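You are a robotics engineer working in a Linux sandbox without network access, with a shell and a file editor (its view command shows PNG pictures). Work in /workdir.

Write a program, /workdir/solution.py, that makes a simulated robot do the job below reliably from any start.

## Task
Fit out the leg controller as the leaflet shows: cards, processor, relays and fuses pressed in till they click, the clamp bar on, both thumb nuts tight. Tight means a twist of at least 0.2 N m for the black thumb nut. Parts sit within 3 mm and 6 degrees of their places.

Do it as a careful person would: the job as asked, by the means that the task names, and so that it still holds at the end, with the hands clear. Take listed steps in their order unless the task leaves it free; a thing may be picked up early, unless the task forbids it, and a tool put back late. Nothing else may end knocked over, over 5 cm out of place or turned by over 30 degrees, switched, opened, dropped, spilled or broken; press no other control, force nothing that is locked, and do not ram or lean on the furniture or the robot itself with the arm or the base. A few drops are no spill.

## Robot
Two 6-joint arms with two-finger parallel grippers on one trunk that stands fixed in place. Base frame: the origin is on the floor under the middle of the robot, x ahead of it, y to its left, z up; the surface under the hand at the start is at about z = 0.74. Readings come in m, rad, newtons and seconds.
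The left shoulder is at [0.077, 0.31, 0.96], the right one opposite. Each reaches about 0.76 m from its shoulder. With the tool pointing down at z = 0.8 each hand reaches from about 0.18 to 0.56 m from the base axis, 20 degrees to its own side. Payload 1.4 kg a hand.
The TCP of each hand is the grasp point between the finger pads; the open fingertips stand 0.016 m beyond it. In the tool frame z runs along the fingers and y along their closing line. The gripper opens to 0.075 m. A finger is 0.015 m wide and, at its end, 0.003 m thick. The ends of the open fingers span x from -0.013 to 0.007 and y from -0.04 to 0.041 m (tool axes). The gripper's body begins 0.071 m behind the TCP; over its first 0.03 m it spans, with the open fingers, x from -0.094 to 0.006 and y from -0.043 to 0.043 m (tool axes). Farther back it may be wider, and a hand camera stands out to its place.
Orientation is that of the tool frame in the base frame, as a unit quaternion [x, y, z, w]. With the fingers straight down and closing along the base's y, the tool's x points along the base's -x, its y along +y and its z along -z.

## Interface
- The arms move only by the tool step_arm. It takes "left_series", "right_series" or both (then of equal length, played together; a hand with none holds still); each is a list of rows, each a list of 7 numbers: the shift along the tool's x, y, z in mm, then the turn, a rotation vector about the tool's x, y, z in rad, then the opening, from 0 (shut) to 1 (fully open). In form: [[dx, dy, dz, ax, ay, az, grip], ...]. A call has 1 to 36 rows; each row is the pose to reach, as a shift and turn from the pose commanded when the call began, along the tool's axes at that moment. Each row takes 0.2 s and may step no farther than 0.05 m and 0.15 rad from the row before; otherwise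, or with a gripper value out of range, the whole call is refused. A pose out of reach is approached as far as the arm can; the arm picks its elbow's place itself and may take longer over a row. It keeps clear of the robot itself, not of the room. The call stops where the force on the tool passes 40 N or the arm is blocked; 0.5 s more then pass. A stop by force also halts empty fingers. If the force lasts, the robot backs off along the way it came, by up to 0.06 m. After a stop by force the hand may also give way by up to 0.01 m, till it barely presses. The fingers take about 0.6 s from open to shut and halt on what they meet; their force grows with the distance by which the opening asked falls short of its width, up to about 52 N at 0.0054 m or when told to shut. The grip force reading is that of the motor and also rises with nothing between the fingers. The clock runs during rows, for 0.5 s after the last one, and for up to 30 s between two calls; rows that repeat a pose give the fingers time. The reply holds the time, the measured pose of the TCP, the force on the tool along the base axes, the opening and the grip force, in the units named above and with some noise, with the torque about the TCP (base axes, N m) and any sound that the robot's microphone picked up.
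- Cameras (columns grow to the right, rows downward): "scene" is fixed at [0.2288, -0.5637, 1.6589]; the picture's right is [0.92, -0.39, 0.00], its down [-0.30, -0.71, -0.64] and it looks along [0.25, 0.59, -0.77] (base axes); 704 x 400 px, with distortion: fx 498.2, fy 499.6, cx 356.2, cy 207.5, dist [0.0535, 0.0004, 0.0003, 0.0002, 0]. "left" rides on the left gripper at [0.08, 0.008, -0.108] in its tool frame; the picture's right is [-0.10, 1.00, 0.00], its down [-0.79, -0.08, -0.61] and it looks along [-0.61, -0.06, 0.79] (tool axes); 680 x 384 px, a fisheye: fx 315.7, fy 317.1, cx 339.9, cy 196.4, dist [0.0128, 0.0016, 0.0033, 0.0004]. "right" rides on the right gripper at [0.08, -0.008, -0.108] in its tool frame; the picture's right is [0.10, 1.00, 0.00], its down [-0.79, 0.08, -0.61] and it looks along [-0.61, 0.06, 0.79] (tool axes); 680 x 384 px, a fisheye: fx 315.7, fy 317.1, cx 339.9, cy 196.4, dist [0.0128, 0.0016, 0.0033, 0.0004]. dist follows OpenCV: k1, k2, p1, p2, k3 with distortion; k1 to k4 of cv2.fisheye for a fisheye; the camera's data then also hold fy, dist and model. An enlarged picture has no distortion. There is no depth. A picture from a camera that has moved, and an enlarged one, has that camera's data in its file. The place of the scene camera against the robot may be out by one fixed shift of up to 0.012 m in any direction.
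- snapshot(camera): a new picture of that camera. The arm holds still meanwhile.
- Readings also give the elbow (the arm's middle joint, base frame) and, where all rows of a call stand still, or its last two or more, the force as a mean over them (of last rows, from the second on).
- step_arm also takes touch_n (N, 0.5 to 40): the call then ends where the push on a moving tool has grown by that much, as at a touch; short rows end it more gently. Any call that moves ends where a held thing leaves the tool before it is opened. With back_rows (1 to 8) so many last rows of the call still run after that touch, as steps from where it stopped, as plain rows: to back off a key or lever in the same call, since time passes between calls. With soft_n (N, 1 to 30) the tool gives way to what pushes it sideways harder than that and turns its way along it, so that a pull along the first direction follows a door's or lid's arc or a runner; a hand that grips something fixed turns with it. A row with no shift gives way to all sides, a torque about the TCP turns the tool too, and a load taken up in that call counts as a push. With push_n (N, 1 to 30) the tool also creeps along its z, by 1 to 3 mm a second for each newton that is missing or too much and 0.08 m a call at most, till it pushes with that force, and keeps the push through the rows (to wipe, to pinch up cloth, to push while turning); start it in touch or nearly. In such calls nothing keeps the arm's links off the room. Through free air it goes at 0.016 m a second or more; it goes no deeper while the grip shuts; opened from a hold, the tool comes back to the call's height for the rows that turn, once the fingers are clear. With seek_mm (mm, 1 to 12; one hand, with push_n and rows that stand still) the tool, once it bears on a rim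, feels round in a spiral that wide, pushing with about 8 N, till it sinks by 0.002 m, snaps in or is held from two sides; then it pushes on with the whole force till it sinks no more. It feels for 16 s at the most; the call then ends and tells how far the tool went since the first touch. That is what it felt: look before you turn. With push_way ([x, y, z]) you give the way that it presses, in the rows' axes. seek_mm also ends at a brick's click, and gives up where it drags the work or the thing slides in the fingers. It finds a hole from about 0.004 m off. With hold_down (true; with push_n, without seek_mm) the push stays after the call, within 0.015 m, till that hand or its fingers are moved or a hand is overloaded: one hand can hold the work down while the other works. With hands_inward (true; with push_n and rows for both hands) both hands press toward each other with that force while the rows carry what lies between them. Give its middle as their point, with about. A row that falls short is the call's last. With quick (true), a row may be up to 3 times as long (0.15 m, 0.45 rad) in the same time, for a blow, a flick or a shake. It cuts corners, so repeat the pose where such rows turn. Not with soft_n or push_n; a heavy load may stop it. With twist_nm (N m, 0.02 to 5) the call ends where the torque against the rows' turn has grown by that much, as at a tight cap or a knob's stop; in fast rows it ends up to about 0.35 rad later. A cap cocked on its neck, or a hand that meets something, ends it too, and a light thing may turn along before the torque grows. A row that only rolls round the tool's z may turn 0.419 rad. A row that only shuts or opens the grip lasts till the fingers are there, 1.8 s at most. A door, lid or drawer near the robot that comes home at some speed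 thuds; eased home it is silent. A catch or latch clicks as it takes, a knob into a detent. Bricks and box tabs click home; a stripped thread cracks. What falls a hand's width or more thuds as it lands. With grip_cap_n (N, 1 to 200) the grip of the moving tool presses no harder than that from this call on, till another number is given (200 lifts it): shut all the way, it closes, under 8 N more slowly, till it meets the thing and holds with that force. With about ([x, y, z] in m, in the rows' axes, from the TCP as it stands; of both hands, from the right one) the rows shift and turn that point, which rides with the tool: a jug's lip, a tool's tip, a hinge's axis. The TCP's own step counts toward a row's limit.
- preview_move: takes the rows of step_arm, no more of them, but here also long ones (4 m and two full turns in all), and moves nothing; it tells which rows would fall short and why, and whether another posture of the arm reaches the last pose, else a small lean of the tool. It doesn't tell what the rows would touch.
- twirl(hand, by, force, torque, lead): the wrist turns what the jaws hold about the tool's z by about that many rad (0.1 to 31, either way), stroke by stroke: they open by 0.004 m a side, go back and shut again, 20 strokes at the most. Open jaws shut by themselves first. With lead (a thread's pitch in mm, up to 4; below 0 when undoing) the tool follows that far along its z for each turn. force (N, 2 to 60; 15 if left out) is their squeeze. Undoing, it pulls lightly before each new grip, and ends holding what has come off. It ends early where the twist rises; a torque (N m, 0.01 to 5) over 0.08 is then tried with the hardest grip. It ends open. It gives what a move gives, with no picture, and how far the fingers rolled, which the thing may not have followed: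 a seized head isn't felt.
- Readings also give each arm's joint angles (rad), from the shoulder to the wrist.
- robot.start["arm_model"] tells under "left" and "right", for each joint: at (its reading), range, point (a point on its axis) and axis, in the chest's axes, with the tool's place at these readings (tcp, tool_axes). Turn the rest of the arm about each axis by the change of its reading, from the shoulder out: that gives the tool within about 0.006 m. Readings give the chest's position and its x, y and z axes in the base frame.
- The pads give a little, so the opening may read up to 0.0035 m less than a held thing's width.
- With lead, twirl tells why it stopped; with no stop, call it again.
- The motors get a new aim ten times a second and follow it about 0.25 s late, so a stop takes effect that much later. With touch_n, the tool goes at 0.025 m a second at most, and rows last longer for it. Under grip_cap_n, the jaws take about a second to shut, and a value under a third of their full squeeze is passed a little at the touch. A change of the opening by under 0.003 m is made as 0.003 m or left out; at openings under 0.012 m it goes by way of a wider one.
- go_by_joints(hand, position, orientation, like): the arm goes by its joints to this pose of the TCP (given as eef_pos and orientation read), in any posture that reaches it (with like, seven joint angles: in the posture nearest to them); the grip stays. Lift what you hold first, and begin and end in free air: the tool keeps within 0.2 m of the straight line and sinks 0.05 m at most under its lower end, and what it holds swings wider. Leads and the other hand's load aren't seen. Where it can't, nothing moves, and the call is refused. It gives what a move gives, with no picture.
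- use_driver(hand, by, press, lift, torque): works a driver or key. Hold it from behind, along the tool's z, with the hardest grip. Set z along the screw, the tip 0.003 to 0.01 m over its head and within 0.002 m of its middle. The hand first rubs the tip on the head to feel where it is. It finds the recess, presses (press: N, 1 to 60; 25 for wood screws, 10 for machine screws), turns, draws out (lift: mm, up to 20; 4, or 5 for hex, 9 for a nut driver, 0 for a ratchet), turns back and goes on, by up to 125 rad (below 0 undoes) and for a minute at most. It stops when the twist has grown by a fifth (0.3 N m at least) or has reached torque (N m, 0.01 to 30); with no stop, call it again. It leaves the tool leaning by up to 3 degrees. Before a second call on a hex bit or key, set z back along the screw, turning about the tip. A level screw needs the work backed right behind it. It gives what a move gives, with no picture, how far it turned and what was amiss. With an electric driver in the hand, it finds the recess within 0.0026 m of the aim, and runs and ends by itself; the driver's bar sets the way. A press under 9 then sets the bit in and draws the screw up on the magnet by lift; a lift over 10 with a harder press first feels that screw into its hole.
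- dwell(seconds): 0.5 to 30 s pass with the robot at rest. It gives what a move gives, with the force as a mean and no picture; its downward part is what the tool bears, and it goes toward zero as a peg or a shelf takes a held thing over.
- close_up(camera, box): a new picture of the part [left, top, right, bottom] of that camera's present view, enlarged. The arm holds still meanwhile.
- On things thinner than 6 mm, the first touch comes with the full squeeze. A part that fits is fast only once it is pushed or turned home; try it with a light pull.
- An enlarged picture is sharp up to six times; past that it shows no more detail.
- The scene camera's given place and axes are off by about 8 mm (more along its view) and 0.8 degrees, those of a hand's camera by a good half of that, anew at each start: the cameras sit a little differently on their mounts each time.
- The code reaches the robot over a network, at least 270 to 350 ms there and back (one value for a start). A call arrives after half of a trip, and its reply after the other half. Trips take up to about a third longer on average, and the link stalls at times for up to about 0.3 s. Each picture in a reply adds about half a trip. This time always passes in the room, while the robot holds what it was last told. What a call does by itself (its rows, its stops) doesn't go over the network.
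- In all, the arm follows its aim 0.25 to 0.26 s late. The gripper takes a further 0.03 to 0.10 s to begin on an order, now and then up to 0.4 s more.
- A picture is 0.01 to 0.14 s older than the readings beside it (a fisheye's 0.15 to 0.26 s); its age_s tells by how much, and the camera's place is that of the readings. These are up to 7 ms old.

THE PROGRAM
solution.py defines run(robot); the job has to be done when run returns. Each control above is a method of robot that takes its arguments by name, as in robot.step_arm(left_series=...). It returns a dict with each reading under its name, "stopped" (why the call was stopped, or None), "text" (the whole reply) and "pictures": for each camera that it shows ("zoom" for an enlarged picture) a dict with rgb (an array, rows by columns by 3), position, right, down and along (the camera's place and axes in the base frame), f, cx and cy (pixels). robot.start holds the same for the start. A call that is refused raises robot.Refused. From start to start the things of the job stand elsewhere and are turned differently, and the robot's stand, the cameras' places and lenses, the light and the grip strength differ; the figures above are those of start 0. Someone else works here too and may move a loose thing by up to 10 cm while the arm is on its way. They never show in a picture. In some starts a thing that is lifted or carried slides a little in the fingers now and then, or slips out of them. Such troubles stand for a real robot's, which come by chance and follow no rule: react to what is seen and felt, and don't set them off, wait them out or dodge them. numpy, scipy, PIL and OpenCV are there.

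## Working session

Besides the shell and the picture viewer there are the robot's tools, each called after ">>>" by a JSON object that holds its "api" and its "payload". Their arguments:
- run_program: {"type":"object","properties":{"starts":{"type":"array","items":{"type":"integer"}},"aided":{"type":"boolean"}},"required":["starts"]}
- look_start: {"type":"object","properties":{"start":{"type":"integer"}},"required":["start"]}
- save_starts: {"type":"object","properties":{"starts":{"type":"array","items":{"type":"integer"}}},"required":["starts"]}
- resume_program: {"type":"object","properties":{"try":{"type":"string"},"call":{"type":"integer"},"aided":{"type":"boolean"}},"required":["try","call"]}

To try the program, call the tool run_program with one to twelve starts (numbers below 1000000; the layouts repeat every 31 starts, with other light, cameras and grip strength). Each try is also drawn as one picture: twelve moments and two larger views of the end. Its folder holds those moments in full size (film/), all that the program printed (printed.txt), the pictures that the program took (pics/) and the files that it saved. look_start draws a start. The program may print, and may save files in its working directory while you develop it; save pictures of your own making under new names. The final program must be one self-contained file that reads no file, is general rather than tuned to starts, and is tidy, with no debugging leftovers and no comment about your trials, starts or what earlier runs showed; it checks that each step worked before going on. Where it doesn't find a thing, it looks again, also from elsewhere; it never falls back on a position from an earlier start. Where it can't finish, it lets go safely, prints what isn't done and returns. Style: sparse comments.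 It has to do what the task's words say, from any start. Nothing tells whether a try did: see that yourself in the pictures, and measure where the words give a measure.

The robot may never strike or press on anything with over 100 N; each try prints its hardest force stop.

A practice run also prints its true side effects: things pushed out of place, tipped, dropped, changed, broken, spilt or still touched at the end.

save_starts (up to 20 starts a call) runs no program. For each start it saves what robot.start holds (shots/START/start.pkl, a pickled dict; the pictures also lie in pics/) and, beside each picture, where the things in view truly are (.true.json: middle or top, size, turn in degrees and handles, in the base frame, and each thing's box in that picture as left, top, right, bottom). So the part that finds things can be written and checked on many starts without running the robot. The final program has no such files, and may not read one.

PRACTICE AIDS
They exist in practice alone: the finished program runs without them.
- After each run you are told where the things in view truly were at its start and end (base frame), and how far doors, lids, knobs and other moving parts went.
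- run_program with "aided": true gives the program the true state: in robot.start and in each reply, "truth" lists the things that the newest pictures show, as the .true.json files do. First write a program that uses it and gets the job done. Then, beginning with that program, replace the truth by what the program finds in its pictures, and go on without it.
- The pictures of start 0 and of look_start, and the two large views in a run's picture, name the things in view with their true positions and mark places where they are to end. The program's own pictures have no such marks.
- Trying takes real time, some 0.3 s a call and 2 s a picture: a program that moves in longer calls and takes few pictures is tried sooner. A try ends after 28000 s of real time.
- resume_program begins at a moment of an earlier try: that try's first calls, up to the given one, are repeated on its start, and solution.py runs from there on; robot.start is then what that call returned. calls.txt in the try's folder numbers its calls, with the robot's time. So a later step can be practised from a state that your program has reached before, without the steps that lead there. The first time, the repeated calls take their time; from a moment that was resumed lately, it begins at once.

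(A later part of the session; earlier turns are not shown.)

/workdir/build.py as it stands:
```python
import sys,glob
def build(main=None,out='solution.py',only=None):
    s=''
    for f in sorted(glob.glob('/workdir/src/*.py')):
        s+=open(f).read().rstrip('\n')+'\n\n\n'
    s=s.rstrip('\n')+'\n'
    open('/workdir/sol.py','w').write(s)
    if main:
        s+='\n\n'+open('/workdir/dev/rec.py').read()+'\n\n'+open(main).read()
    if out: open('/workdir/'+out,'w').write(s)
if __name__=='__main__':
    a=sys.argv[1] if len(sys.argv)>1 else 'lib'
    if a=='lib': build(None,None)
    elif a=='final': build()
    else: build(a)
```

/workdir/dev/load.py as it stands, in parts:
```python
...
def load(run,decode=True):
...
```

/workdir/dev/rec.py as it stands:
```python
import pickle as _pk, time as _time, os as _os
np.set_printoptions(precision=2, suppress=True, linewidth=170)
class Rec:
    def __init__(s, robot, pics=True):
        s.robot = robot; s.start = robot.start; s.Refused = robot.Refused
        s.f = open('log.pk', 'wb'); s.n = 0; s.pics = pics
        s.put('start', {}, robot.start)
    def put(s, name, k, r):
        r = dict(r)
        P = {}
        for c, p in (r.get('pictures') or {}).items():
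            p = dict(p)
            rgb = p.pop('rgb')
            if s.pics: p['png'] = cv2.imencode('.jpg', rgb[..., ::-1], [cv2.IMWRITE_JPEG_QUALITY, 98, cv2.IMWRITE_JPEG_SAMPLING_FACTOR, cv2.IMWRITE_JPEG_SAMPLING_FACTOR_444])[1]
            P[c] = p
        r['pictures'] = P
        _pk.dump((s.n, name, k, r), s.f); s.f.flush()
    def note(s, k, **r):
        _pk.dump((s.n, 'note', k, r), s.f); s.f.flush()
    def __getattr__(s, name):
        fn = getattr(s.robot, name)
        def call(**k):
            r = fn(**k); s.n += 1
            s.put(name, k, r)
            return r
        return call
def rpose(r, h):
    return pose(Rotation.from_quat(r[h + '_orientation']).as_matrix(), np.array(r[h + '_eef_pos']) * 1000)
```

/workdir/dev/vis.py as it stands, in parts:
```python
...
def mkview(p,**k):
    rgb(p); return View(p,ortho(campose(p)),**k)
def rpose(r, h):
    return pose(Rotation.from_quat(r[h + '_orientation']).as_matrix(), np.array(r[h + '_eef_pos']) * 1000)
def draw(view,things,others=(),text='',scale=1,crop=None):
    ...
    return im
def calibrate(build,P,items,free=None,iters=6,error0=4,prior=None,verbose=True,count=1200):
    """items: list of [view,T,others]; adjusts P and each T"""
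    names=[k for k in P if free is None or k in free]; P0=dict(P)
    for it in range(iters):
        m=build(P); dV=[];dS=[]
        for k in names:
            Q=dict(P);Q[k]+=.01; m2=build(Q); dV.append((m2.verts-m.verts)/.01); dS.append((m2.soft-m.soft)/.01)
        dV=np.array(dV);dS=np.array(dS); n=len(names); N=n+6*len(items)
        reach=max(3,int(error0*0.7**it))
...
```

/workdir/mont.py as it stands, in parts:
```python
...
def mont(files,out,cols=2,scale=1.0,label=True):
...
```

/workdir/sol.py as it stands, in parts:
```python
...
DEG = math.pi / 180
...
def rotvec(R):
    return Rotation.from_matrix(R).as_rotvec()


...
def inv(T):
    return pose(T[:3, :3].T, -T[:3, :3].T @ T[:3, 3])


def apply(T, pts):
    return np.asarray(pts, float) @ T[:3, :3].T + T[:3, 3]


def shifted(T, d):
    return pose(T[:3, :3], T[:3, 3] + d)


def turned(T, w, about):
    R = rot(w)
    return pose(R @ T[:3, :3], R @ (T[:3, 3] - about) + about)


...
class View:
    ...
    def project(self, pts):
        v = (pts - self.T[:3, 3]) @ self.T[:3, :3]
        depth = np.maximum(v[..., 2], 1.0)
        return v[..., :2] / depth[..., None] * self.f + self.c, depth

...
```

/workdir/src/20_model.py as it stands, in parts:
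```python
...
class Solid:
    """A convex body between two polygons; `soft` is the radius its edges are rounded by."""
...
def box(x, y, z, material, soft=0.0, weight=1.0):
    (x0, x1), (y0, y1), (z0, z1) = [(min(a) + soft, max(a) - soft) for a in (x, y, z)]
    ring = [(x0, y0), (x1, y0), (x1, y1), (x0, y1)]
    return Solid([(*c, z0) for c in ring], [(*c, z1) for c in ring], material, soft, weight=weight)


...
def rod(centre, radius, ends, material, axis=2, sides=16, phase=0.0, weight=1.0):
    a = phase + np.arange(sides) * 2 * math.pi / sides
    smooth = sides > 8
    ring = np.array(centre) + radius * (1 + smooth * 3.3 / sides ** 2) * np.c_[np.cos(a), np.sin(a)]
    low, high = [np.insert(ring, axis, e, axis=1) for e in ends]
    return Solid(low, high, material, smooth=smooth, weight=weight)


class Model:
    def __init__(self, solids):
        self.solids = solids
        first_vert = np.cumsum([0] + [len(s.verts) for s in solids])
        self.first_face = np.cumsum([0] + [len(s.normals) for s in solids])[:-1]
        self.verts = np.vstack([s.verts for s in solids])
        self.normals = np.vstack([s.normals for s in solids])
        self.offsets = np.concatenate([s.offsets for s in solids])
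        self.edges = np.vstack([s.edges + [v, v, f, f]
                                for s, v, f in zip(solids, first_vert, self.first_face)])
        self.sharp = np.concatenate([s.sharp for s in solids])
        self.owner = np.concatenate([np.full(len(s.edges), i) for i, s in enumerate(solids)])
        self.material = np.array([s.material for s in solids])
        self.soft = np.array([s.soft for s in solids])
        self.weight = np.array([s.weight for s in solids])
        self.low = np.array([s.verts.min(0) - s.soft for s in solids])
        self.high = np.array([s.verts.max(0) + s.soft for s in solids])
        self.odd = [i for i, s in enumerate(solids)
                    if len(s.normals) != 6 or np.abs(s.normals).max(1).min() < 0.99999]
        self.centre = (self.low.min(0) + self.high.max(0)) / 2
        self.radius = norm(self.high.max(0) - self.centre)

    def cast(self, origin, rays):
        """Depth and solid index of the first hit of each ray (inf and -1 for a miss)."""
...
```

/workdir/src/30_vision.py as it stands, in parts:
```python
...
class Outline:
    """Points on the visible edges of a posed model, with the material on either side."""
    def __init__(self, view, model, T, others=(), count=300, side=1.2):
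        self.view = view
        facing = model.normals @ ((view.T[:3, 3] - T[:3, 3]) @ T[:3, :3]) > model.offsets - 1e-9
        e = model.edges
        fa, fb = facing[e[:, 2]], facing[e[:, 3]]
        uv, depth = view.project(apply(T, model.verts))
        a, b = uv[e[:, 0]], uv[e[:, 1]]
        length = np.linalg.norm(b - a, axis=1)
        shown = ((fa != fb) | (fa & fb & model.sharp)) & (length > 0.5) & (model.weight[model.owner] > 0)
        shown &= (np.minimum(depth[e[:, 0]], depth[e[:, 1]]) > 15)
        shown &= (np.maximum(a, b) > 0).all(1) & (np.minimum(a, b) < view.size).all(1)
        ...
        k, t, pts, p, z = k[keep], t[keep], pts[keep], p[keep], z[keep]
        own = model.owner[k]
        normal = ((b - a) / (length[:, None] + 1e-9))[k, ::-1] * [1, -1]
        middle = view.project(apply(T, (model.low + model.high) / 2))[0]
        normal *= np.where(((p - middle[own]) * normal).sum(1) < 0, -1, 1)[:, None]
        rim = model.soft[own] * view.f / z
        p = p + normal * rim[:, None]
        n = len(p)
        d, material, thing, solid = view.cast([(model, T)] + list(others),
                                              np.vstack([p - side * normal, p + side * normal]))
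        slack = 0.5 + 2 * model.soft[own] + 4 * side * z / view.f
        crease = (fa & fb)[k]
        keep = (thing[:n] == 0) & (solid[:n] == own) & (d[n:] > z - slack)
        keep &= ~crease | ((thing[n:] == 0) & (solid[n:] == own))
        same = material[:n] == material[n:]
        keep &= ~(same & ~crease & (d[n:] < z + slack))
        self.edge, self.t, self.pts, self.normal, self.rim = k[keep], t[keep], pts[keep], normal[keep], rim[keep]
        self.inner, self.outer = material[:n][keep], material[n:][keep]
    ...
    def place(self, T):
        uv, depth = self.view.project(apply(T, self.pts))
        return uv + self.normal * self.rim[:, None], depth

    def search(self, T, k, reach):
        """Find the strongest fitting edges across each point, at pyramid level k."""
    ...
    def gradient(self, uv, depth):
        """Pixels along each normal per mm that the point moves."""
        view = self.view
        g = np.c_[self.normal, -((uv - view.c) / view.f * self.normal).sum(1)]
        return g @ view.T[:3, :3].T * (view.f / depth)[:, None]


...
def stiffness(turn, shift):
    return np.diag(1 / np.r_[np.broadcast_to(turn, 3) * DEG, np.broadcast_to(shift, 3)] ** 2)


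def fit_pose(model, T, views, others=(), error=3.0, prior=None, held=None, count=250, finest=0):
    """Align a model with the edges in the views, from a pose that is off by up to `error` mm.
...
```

```bash
cd /workdir && export OMP_NUM_THREADS=1 OPENBLAS_NUM_THREADS=1 && cat mont.py && python3 - <<'E'
from dev.vis import *
L=load('007_start18',False)
ims=[];last=None
for n,name,k,r in L:
    if name=='step_arm': last=r
    if name=='close_up' and k['camera']=='right' and k['box'][2]-k['box'][0]>200:
        p=r['pictures']['zoom']; h='left'
        im=np.clip(rgb(p).astype(float)**.6*255**.4*1.2,0,255).astype(np.uint8)
        v=mkview(p); T=rpose(last,h)
        for a,c in zip(np.eye(3),[(255,0,0),(0,255,0),(0,0,255)]):
            uv=v.project(apply(T,[[0,0,0],a*20]))[0].astype(int); cv2.line(im,tuple(uv[0]),tuple(uv[1]),c,1)
        ims.append(cv2.resize(lab(im,f'{n} {h} {last[h+"_finger_gap"]}'),(500,500),interpolation=cv2.INTER_AREA))
mont(ims,'tmp/a.png',4)
E
```

```text
import sys,cv2,numpy as np
def mont(files,out,cols=2,scale=1.0,label=True):
    ims=[]
    for f in files:
        im=cv2.imread(f) if isinstance(f,str) else f
        if scale!=1: im=cv2.resize(im,None,fx=scale,fy=scale,interpolation=cv2.INTER_CUBIC if scale>1 else cv2.INTER_AREA)
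        if label and isinstance(f,str): cv2.putText(im,f.split('/')[-1],(5,15),0,0.5,(0,255,255),1)
        ims.append(im)
    h=max(i.shape[0] for i in ims);w=max(i.shape[1] for i in ims)
    rows=(len(ims)+cols-1)//cols
    o=np.zeros((rows*h,cols*w,3),np.uint8)
    for k,im in enumerate(ims): o[k//cols*h:k//cols*h+im.shape[0],k%cols*w:k%cols*w+im.shape[1]]=im
    cv2.imwrite(out,o)
if __name__=='__main__':
    mont(sys.argv[4:],sys.argv[1],int(sys.argv[2]),float(sys.argv[3]))
```

View /workdir/tmp/a.png

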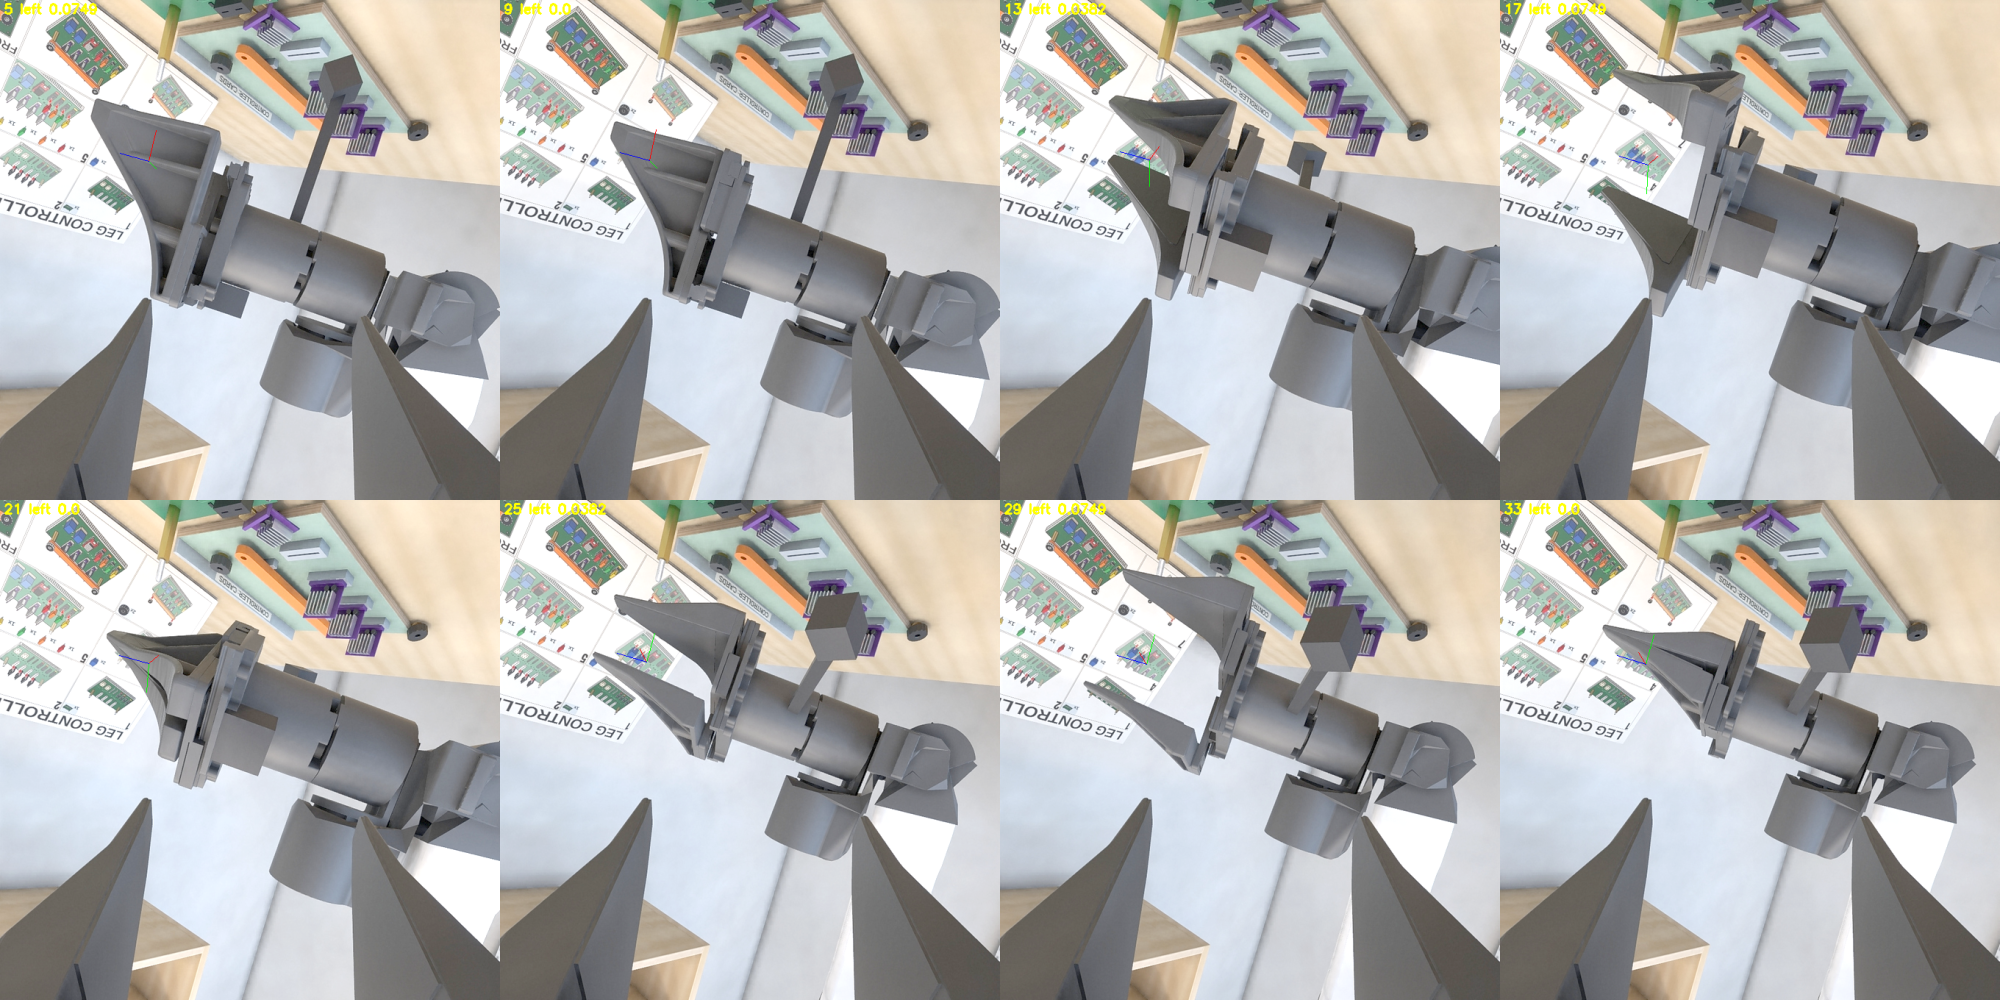

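```bash
cd /workdir && export OMP_NUM_THREADS=1 OPENBLAS_NUM_THREADS=1 && python3 - <<'E'
from dev.vis import *
L=load('007_start18',False)
ims=[];last=None
for n,name,k,r in L:
    if name=='close_up' and n in (6,10,18,26,30,34):
        p=r['pictures']['zoom']
        im=np.clip(rgb(p).astype(float)**.6*255**.4*1.4-30,0,255).astype(np.uint8)
        im=lab(im,n)
        for x in range(0,680,100):
            cv2.line(im,(x,0),(x,8),(0,0,255));cv2.line(im,(0,x),(8,x),(0,0,255))
        ims.append(im)
mont(ims,'tmp/a.png',3)
E
```

```text
(no output)
```

View /workdir/tmp/a.png

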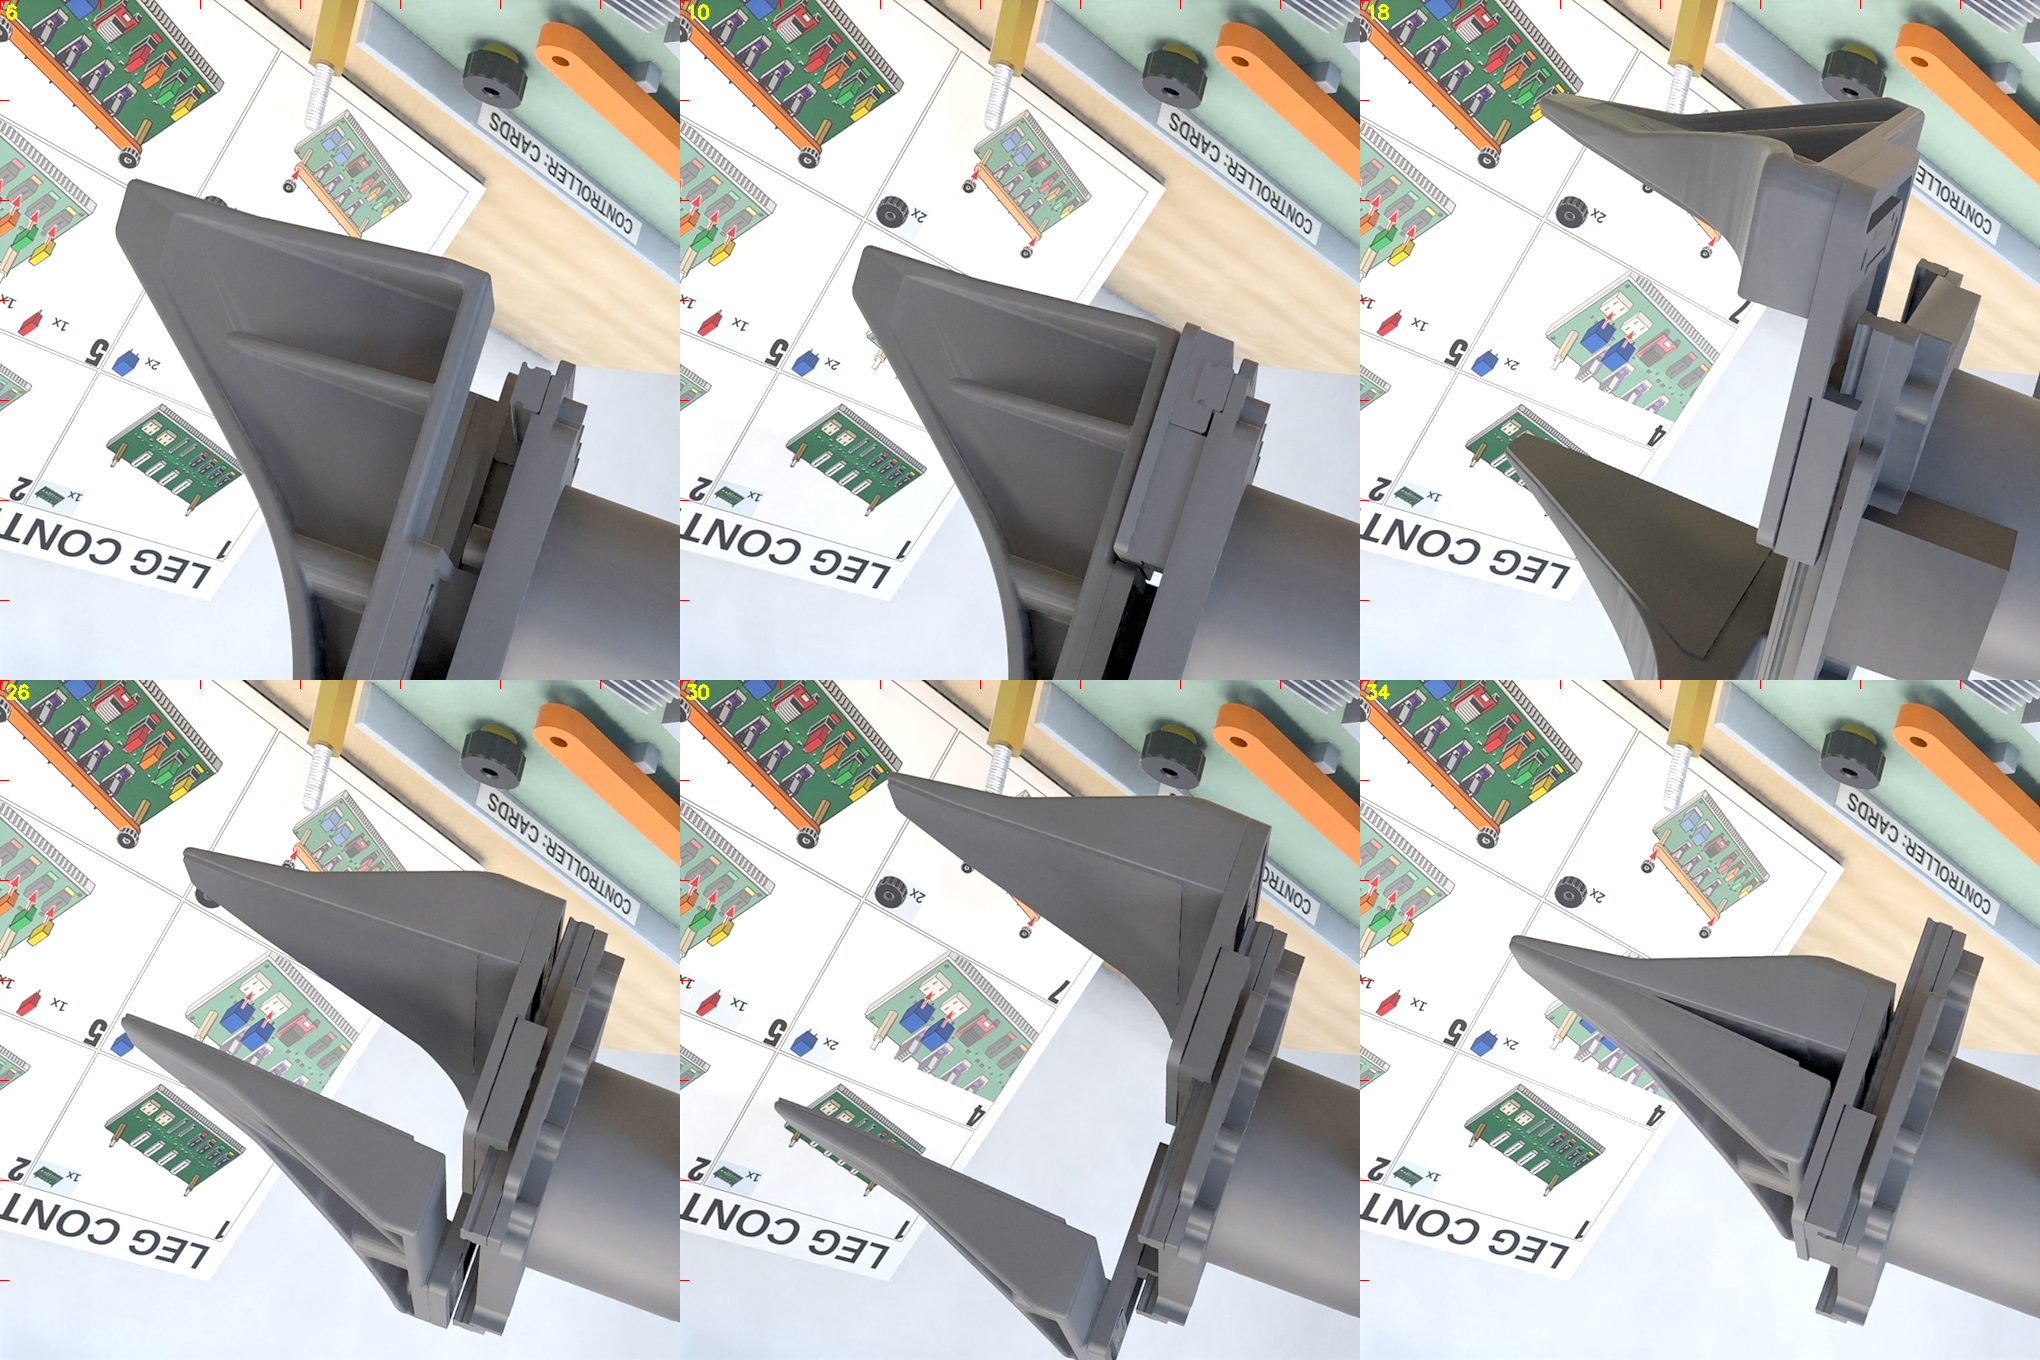

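```bash
cd /workdir && export OMP_NUM_THREADS=1 OPENBLAS_NUM_THREADS=1 && python3 - <<'E'
import re
s=open('src/30_vision.py').read()
s=s.replace("""T[:3, :3]) > model.offsets - 1e-9""","""T[:3, :3]) > model.cores""")
s=s.replace("""        d, material, thing, solid = view.cast([(model, T)] + list(others),
                                              np.vstack([p - side * normal, p + side * normal]))""","""        beside = np.vstack([p - side * normal, p + (side + 0.45 * rim[:, None]) * normal])
        d, material, thing, solid = view.cast([(model, T)] + list(others), beside)""")
open('src/30_vision.py','w').write(s)
s=open('src/20_model.py').read()
s=s.replace("""        self.edges = np.vstack([s.edges + [v""","""        self.cores = np.concatenate([s.offsets - s.soft for s in solids])
        self.edges = np.vstack([s.edges + [v""")
open('src/20_model.py','w').write(s)
s=open('dev/vis.py').read()
a=s.index('def calibrate')
s=s[:a]+'''def calibrate(build,P,items,free=None,iters=6,error0=4,prior=None,verbose=True,count=1200,reg=3):
    """items: list of [view,T,others,(args)]; adjusts P and each T"""
    names=[k for k in P if free is None or k in free]; P0=dict(P)
    args=[tuple(i[3]) if len(i)>3 else () for i in items]
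    for it in range(iters):
        M={}
        for a in set(args):
            m=build(P,*a); dV=[];dS=[]
            for k in names:
                Q=dict(P);Q[k]+=.01; m2=build(Q,*a); dV.append((m2.verts-m.verts)/.01); dS.append((m2.soft-m.soft)/.01)
            M[a]=m,np.array(dV),np.array(dS)
        n=len(names); N=n+6*len(items)
        reach=max(3,int(error0*0.7**it))
        os=[]
        for it_,a in zip(items,args):
            o=Outline(it_[0],M[a][0],it_[1],it_[2],count); os.append(o)
            if len(o.pts): o.search(it_[1],0,reach)
        x=np.zeros(N)
        for sg in (.6*reach,.4*reach,.25*reach,max(.7,.15*reach)):
            H=np.zeros((N,N));g=np.zeros(N);tot=[]
            for i,(it_,o) in enumerate(zip(items,os)):
                v,T=it_[:2]; m,dV,dS=M[args[i]]
                if not len(o.pts): continue
                uv,z=o.place(T); push=o.gradient(uv,z); e=m.edges[o.edge]
                dP=dV[:,e[:,0]]*o.t[None,:,None]+dV[:,e[:,1]]*(1-o.t[None,:,None])
                J=np.c_[(dP*(push@T[:3,:3])[None]).sum(2).T+dS[:,m.owner[o.edge]].T*(v.f/z)[:,None],np.cross(apply(T,o.pts)-apply(T,m.centre),push),push]
                idx=np.r_[np.arange(n),n+6*i+np.arange(6)]
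                r=o.found-(uv*o.normal).sum(1)[:,None]; rr=r-(J@x[idx])[:,None]
                s=o.score*np.exp(-.5*(rr/sg)**2); b=s.argmax(1); a=np.arange(len(b)); w=s[a,b]*np.maximum(o.weight,.35)
                H[np.ix_(idx,idx)]+=J.T@(J*w[:,None]); g[idx]+=J.T@(w*r[a,b]); tot.append((w.mean(),np.sqrt((w*rr[a,b]**2).sum()/(w.sum()+1e-9))))
            H[np.arange(n),np.arange(n)]+=reg; g[:n]+=reg*np.array([P0[k]-P[k] for k in names])*.1
            H[np.arange(n,N),np.arange(n,N)]+=np.tile([300,300,300,.1,.1,.1],len(items))
            if prior: prior(H,g,n,names)
            x=np.linalg.solve(H,g)
        for k,d in zip(names,x): P[k]+=d
        for i,it_ in enumerate(items):
            d=x[n+6*i:n+6*i+6]; it_[1]=shifted(turned(it_[1],d[:3],apply(it_[1],M[args[i]][0].centre)),d[3:])
        if verbose and (it%3==0 or it==iters-1): print(it,np.mean(tot,0),np.abs(x[:n]).max())
    sd=np.sqrt(np.diag(np.linalg.inv(H)))[:n]
    if verbose: print(', '.join(f'{k}={P[k]:.2f}'+('?' if s>.15 else '') for k,s in zip(names,sd)))
    return P
'''
open('dev/vis.py','w').write(s)
E
cat > dev/cal_grip.py <<'E'
from dev.vis import *
Z=[16,0,-20,-35,-46,-56]
P=dict(b0=5,b1=5,b2=5,b3=5,b4=5,b5=5,a0=-5,a1=-18,a2=-38,a3=-58,a4=-85,a5=-88,i0=0,i5=2.5,o0=2.5,o1=6,o2=13,o3=19,o4=23,o5=23,rx=3,rz=-56,ry=25,rt=-60,bz0=-68,bz1=-78,bx1=5,bx0=-93,by=48,mr=29,z1=0,z4=-46)
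def build(P,gap,sg):
    g=type('o',(),P);S=[]
    Z=[16,g.z1,-20,-35,g.z4,-56]
    for s in(-1,1):
        ring=[[(P[f'b{k}'],s*(gap/2+g.i0+(g.i5-g.i0)*(16-z)/72),z),(P[f'b{k}'],s*(gap/2+P[f'o{k}']),z),(P[f'a{k}'],s*(gap/2+P[f'o{k}']),z),(P[f'a{k}'],s*(gap/2+g.i0+(g.i5-g.i0)*(16-z)/72),z)] for k,z in enumerate(Z)]
        for k in range(5):
            S.append(Solid(ring[k+1],ring[k],'finger',smooth=True)); S[-1].sharp[:]=False
    S+=[box((g.bx0,g.bx1),(-g.by,g.by),(g.bz1,g.bz0),'finger',weight=0),box((-88,5),(-gap/2-23,gap/2+23),(-68,-56),'finger',weight=0),rod((-44,0),g.mr,(-195,-78),'finger')]
    return Model(S)
if __name__=='__main__':
  try: P.update(pickle.load(open('tmp/grip.pk','rb')))
  except Exception: pass
  items=[];meta=[]
  for run in ['005_start0','005_start18','006_start8','006_start12','007_start18']:
    last=None
    for n,name,k,r in load(run,False):
        if name=='step_arm': last=r
        if name=='close_up':
            h=k['camera']; own=k['box']==[150,4,530,384]
            if run=='007_start18': h='left' if h=='right' else 'right'
            elif not own: continue
            if run=='007_start18' and (h=='right' or k['box'][2]-k['box'][0]<200): continue
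            gap=round(last[h+'_finger_gap']*1000,1)
            if own and gap<10: continue
            v=mkview(r['pictures']['zoom']); T=rpose(last,h); m=build(P,gap,1)
            oth=[]
            if not own:
                oth=[(build(P,75,1),rpose(last,k['camera']))]
                fs=[fit_pose(m,shifted(T,v.T[:3,:3]@[a,b,0]),[v],oth,error=15,finest=1) for a in(-20,0,20) for b in(-20,0,20)]
                f=max(fs,key=lambda f:f.quality)
            else: f=fit_pose(m,T,[v],error=8,held=stiffness(1,5),finest=1)
            D=inv(T)@f.T
            print(run,n,h,gap,round(f.quality,2),D[:3,3],rotvec(D[:3,:3])/DEG)
            items.append([v,f.T,oth,(gap,1)]);meta.append((own,T))
  def prior(H,g,n,names):
      for i,(own,T) in enumerate(meta):
          if own:
              j=n+6*i; W=np.r_[[1/(.5*DEG)**2]*3,[1/16]*3]*2; m=build(P,*items[i][3])
              H[range(j,j+6),range(j,j+6)]+=W
              g[j:j+6]+=W*np.r_[rotvec(T[:3,:3]@items[i][1][:3,:3].T),apply(T,m.centre)-apply(items[i][1],m.centre)]
  calibrate(build,P,items,free=[k for k in P if k[0] in 'aioz' or k in('b0','b1','b2','b3','b4','b5','mr')],iters=12,error0=14,prior=prior)
  pickle.dump(P,open('tmp/grip.pk','wb'))
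  D=np.array([np.r_[(inv(T)@it[1])[:3,3],rotvec((inv(T)@it[1])[:3,:3])/DEG] for it,(own,T) in zip(items,meta) if own]);print(D[::2],D.mean(0),D.std(0))
  mont([draw(it[0],[(build(P,*it[3]),it[1])],it[2]) for it in [items[i] for i in (0,13,-8,-5,-3,-2)]],'tmp/a.png',3)
E
python3 build.py && python3 -m dev.cal_grip | tail -32
```

```text
006_start12 11 left 74.6 0.73 [-1.63 -4.3   0.73] [ 0.35 -0.35  0.48]
006_start12 13 right 75.0 0.8 [-2.63  7.65  0.63] [-0.07 -0.76 -0.08]
006_start12 15 right 38.0 0.73 [-3.34  7.67  0.83] [ 0.   -0.84 -0.19]
006_start12 19 right 75.0 0.8 [-2.62  7.71  0.82] [ 0.03 -0.75 -0.11]
007_start18 5 left 74.9 0.73 [10.44 -2.21 18.55] [10.57  2.13  2.67]
007_start18 9 left 0.0 0.71 [13.38 10.07 16.1 ] [8.67 3.2  6.6 ]
007_start18 13 left 38.2 0.63 [13.67 -3.25 15.66] [ 6.08 -2.96 -0.35]
007_start18 17 left 74.9 0.61 [12.79 -5.31 15.83] [ 5.88 -4.18  1.79]
007_start18 21 left 0.0 0.61 [12.94 -4.74 14.5 ] [ 5.12 -2.92  1.66]
007_start18 25 left 38.2 0.73 [-18.38  19.76  23.61] [-4.45  1.04 -0.02]
007_start18 29 left 74.9 0.69 [-12.29  16.12  21.45] [-3.63  4.17 -0.85]
007_start18 33 left 0.0 0.72 [-21.38  18.76  19.1 ] [-4.01  0.87  1.54]
0 [0.8  0.73] 4.63354837906671
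3 [0.68 0.36] 2.0935973341930545
6 [0.72 0.29] 0.5173196485218694
9 [0.73 0.28] 0.4535764819493672
11 [0.73 0.28] 0.2834568423639315
b0=6.58, b1=5.82, b2=6.30, b3=5.97, b4=6.38?, b5=6.78?, a0=-5.31?, a1=-28.11?, a2=-36.77?, a3=-50.62?, a4=-80.16?, a5=-91.31?, i0=-0.17, i5=2.78, o0=2.85, o1=7.61, o2=11.76, o3=18.50, o4=25.31, o5=24.99?, mr=28.90, z1=-8.46?, z4=-52.43?
[[ -3.44  -3.81  -3.15   0.03  -0.19   0.17]
 [ -4.85  -3.99  -1.74  -0.01   0.06   0.02]
 [ -6.41  -0.78  -2.05   0.33  -0.43   0.32]
 [ -8.02  -0.78   0.19   0.34  -0.04   0.26]
 [  0.17  -0.76   0.22  -0.04   0.46  -0.05]
 [ -1.15  -0.98   1.7   -0.04   0.72  -0.1 ]
 [ -8.57   2.19   0.59   0.53  -0.67   0.26]
 [-10.13   2.28   2.29   0.6   -0.48   0.38]
 [  1.26   1.91  -2.6   -0.45   0.45   0.1 ]
 [  1.21   1.9   -2.59  -0.46   0.46   0.15]
 [  0.27  -5.04  -9.97   0.67  -0.15   0.45]
 [ -1.67  -4.81  -0.49   0.15  -0.21   0.01]
 [ -1.8   -4.59  -0.28   0.14  -0.2    0.05]
 [ -2.69   7.65  -0.36  -0.07  -0.03  -0.03]] [-3.2  -0.5  -1.85  0.15 -0.07  0.14] [3.43 3.82 3.17 0.35 0.4  0.16]
```

View /workdir/tmp/a.png

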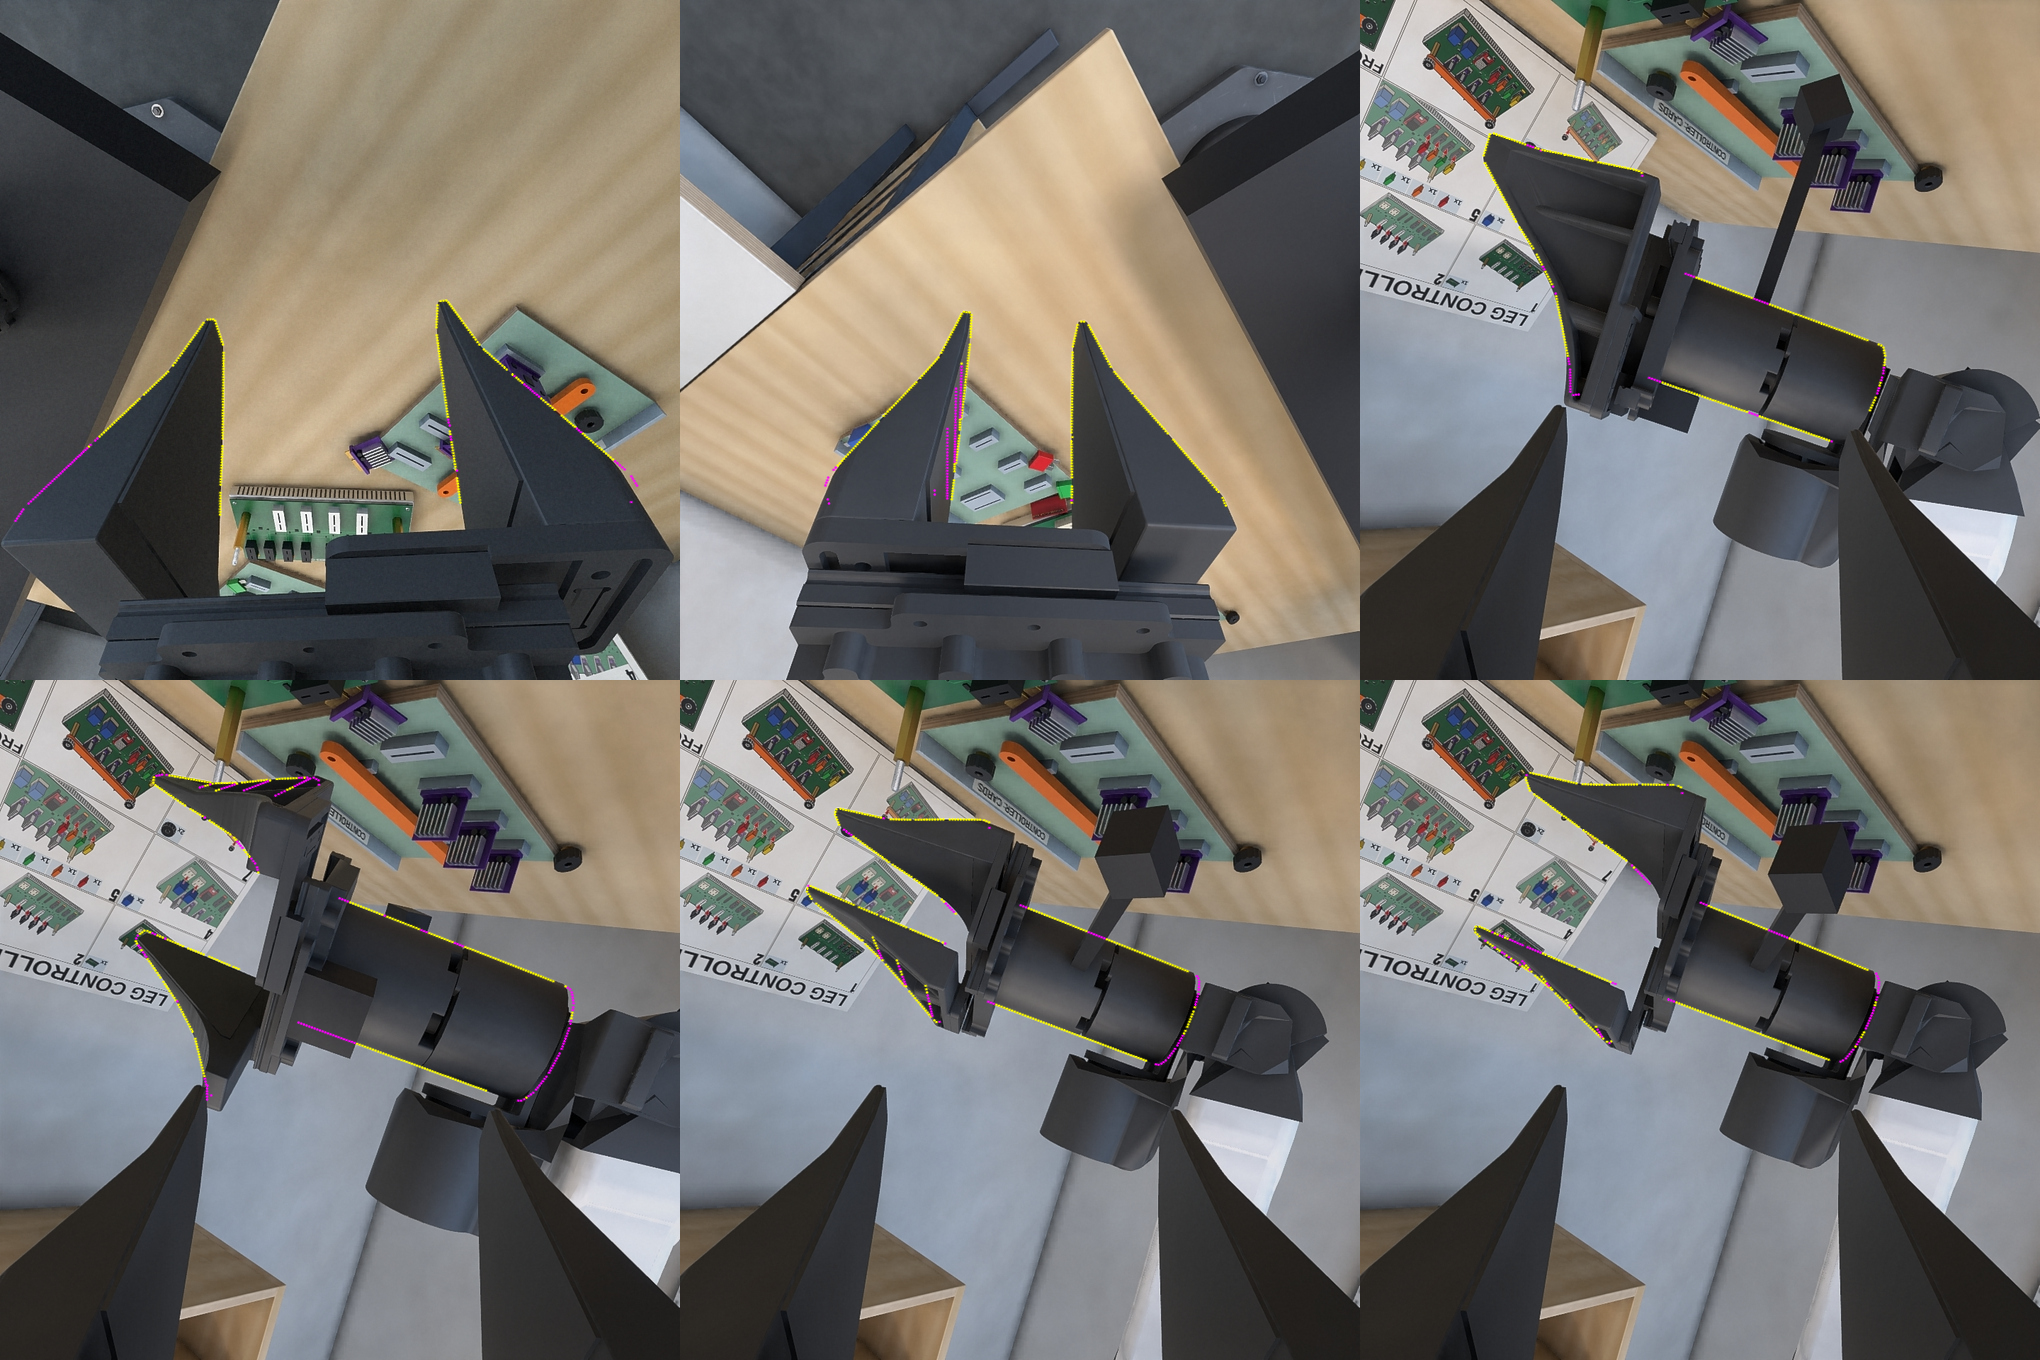

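```bash
cd /workdir && export OMP_NUM_THREADS=1 OPENBLAS_NUM_THREADS=1 && python3 - <<'E'
s=open('dev/cal_grip.py').read()
s=s.replace("meta.append((own,T))","meta.append((own,T));ids.append((run,h))").replace("items=[];meta=[]","items=[];meta=[];ids=[]")
s=s.replace("(-195,-78)","(g.mz,-78)").replace("mr=29,","mr=29,mz=-195,").replace("'b5','mr')","'b5','mr','mz')")
s=s.replace("""  calibrate(build""","""              if i and ids[i-1]==ids[i]:
                  W=np.r_[[1/(.01*DEG)**2]*3,[1/.02**2]*3]; A,B=items[i-1][1],items[i][1]
                  e=np.r_[rotvec(A[:3,:3]@B[:3,:3].T),apply(A,m.centre)-apply(B,m.centre)]
                  a=np.arange(j-6,j);b=a+6
                  H[a,a]+=W;H[b,b]+=W;H[a,b]-=W;H[b,a]-=W;g[b]+=W*e;g[a]-=W*e
  calibrate(build""")
s=s.replace("            oth=[]\n","""            oth=[]
            if own:
                if (run,h) not in cams: cams[run,h]=inv(T)@v.T
                v.T=cams[run,h];T=np.eye(4)
""").replace("ids=[]","ids=[];cams={}")
s=s.replace("if own and gap<10: continue","pass").replace("iters=12,error0=14","iters=25,error0=6,reg=1")
s=s.replace("print(D[::2],","print(D[::4],")
open('dev/cal_grip.py','w').write(s)
E
python3 -m dev.cal_grip | tail -16
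```

```text
9 [0.6 0.4] 0.31141316150586706
12 [0.6  0.39] 0.33118878320959555
15 [0.61 0.38] 0.6919344294841496
18 [0.61 0.36] 1.6006119076747602
21 [0.61 0.35] 1.1035251126294776
24 [0.61 0.36] 0.7898087231806791
b0=5.12?, b1=4.90?, b2=5.10?, b3=5.08?, b4=5.19?, b5=8.13?, a0=-6.63?, a1=-29.83?, a2=-37.65?, a3=-52.39?, a4=-71.72?, a5=-95.29?, i0=-0.32, i5=2.46, o0=2.63, o1=7.21, o2=11.38, o3=17.79, o4=22.35, o5=22.81, mr=28.03, mz=-187.27?, z1=-9.22, z4=-46.10?
[[ -1.66  -3.7   -3.67   0.11  -0.13   0.24]
 [ -1.64  -3.7   -3.67   0.11  -0.13   0.24]
 [ -4.5   -0.84  -2.69   0.28  -0.31   0.26]
 [  1.87  -0.75  -0.28  -0.04   0.55  -0.09]
 [ -6.8    2.14   0.14   0.47  -0.57   0.23]
 [  3.     1.88  -3.15  -0.51   0.52  -0.05]
 [  1.8   -5.12 -10.37   0.8   -0.11   0.42]
 [  0.12  -4.71  -1.02   0.22  -0.11   0.06]
 [ -0.68   7.52  -0.93  -0.29  -0.02  -0.14]] [-1.07 -0.48 -2.62  0.14 -0.03  0.12] [3.22 3.81 3.05 0.37 0.37 0.19]
```

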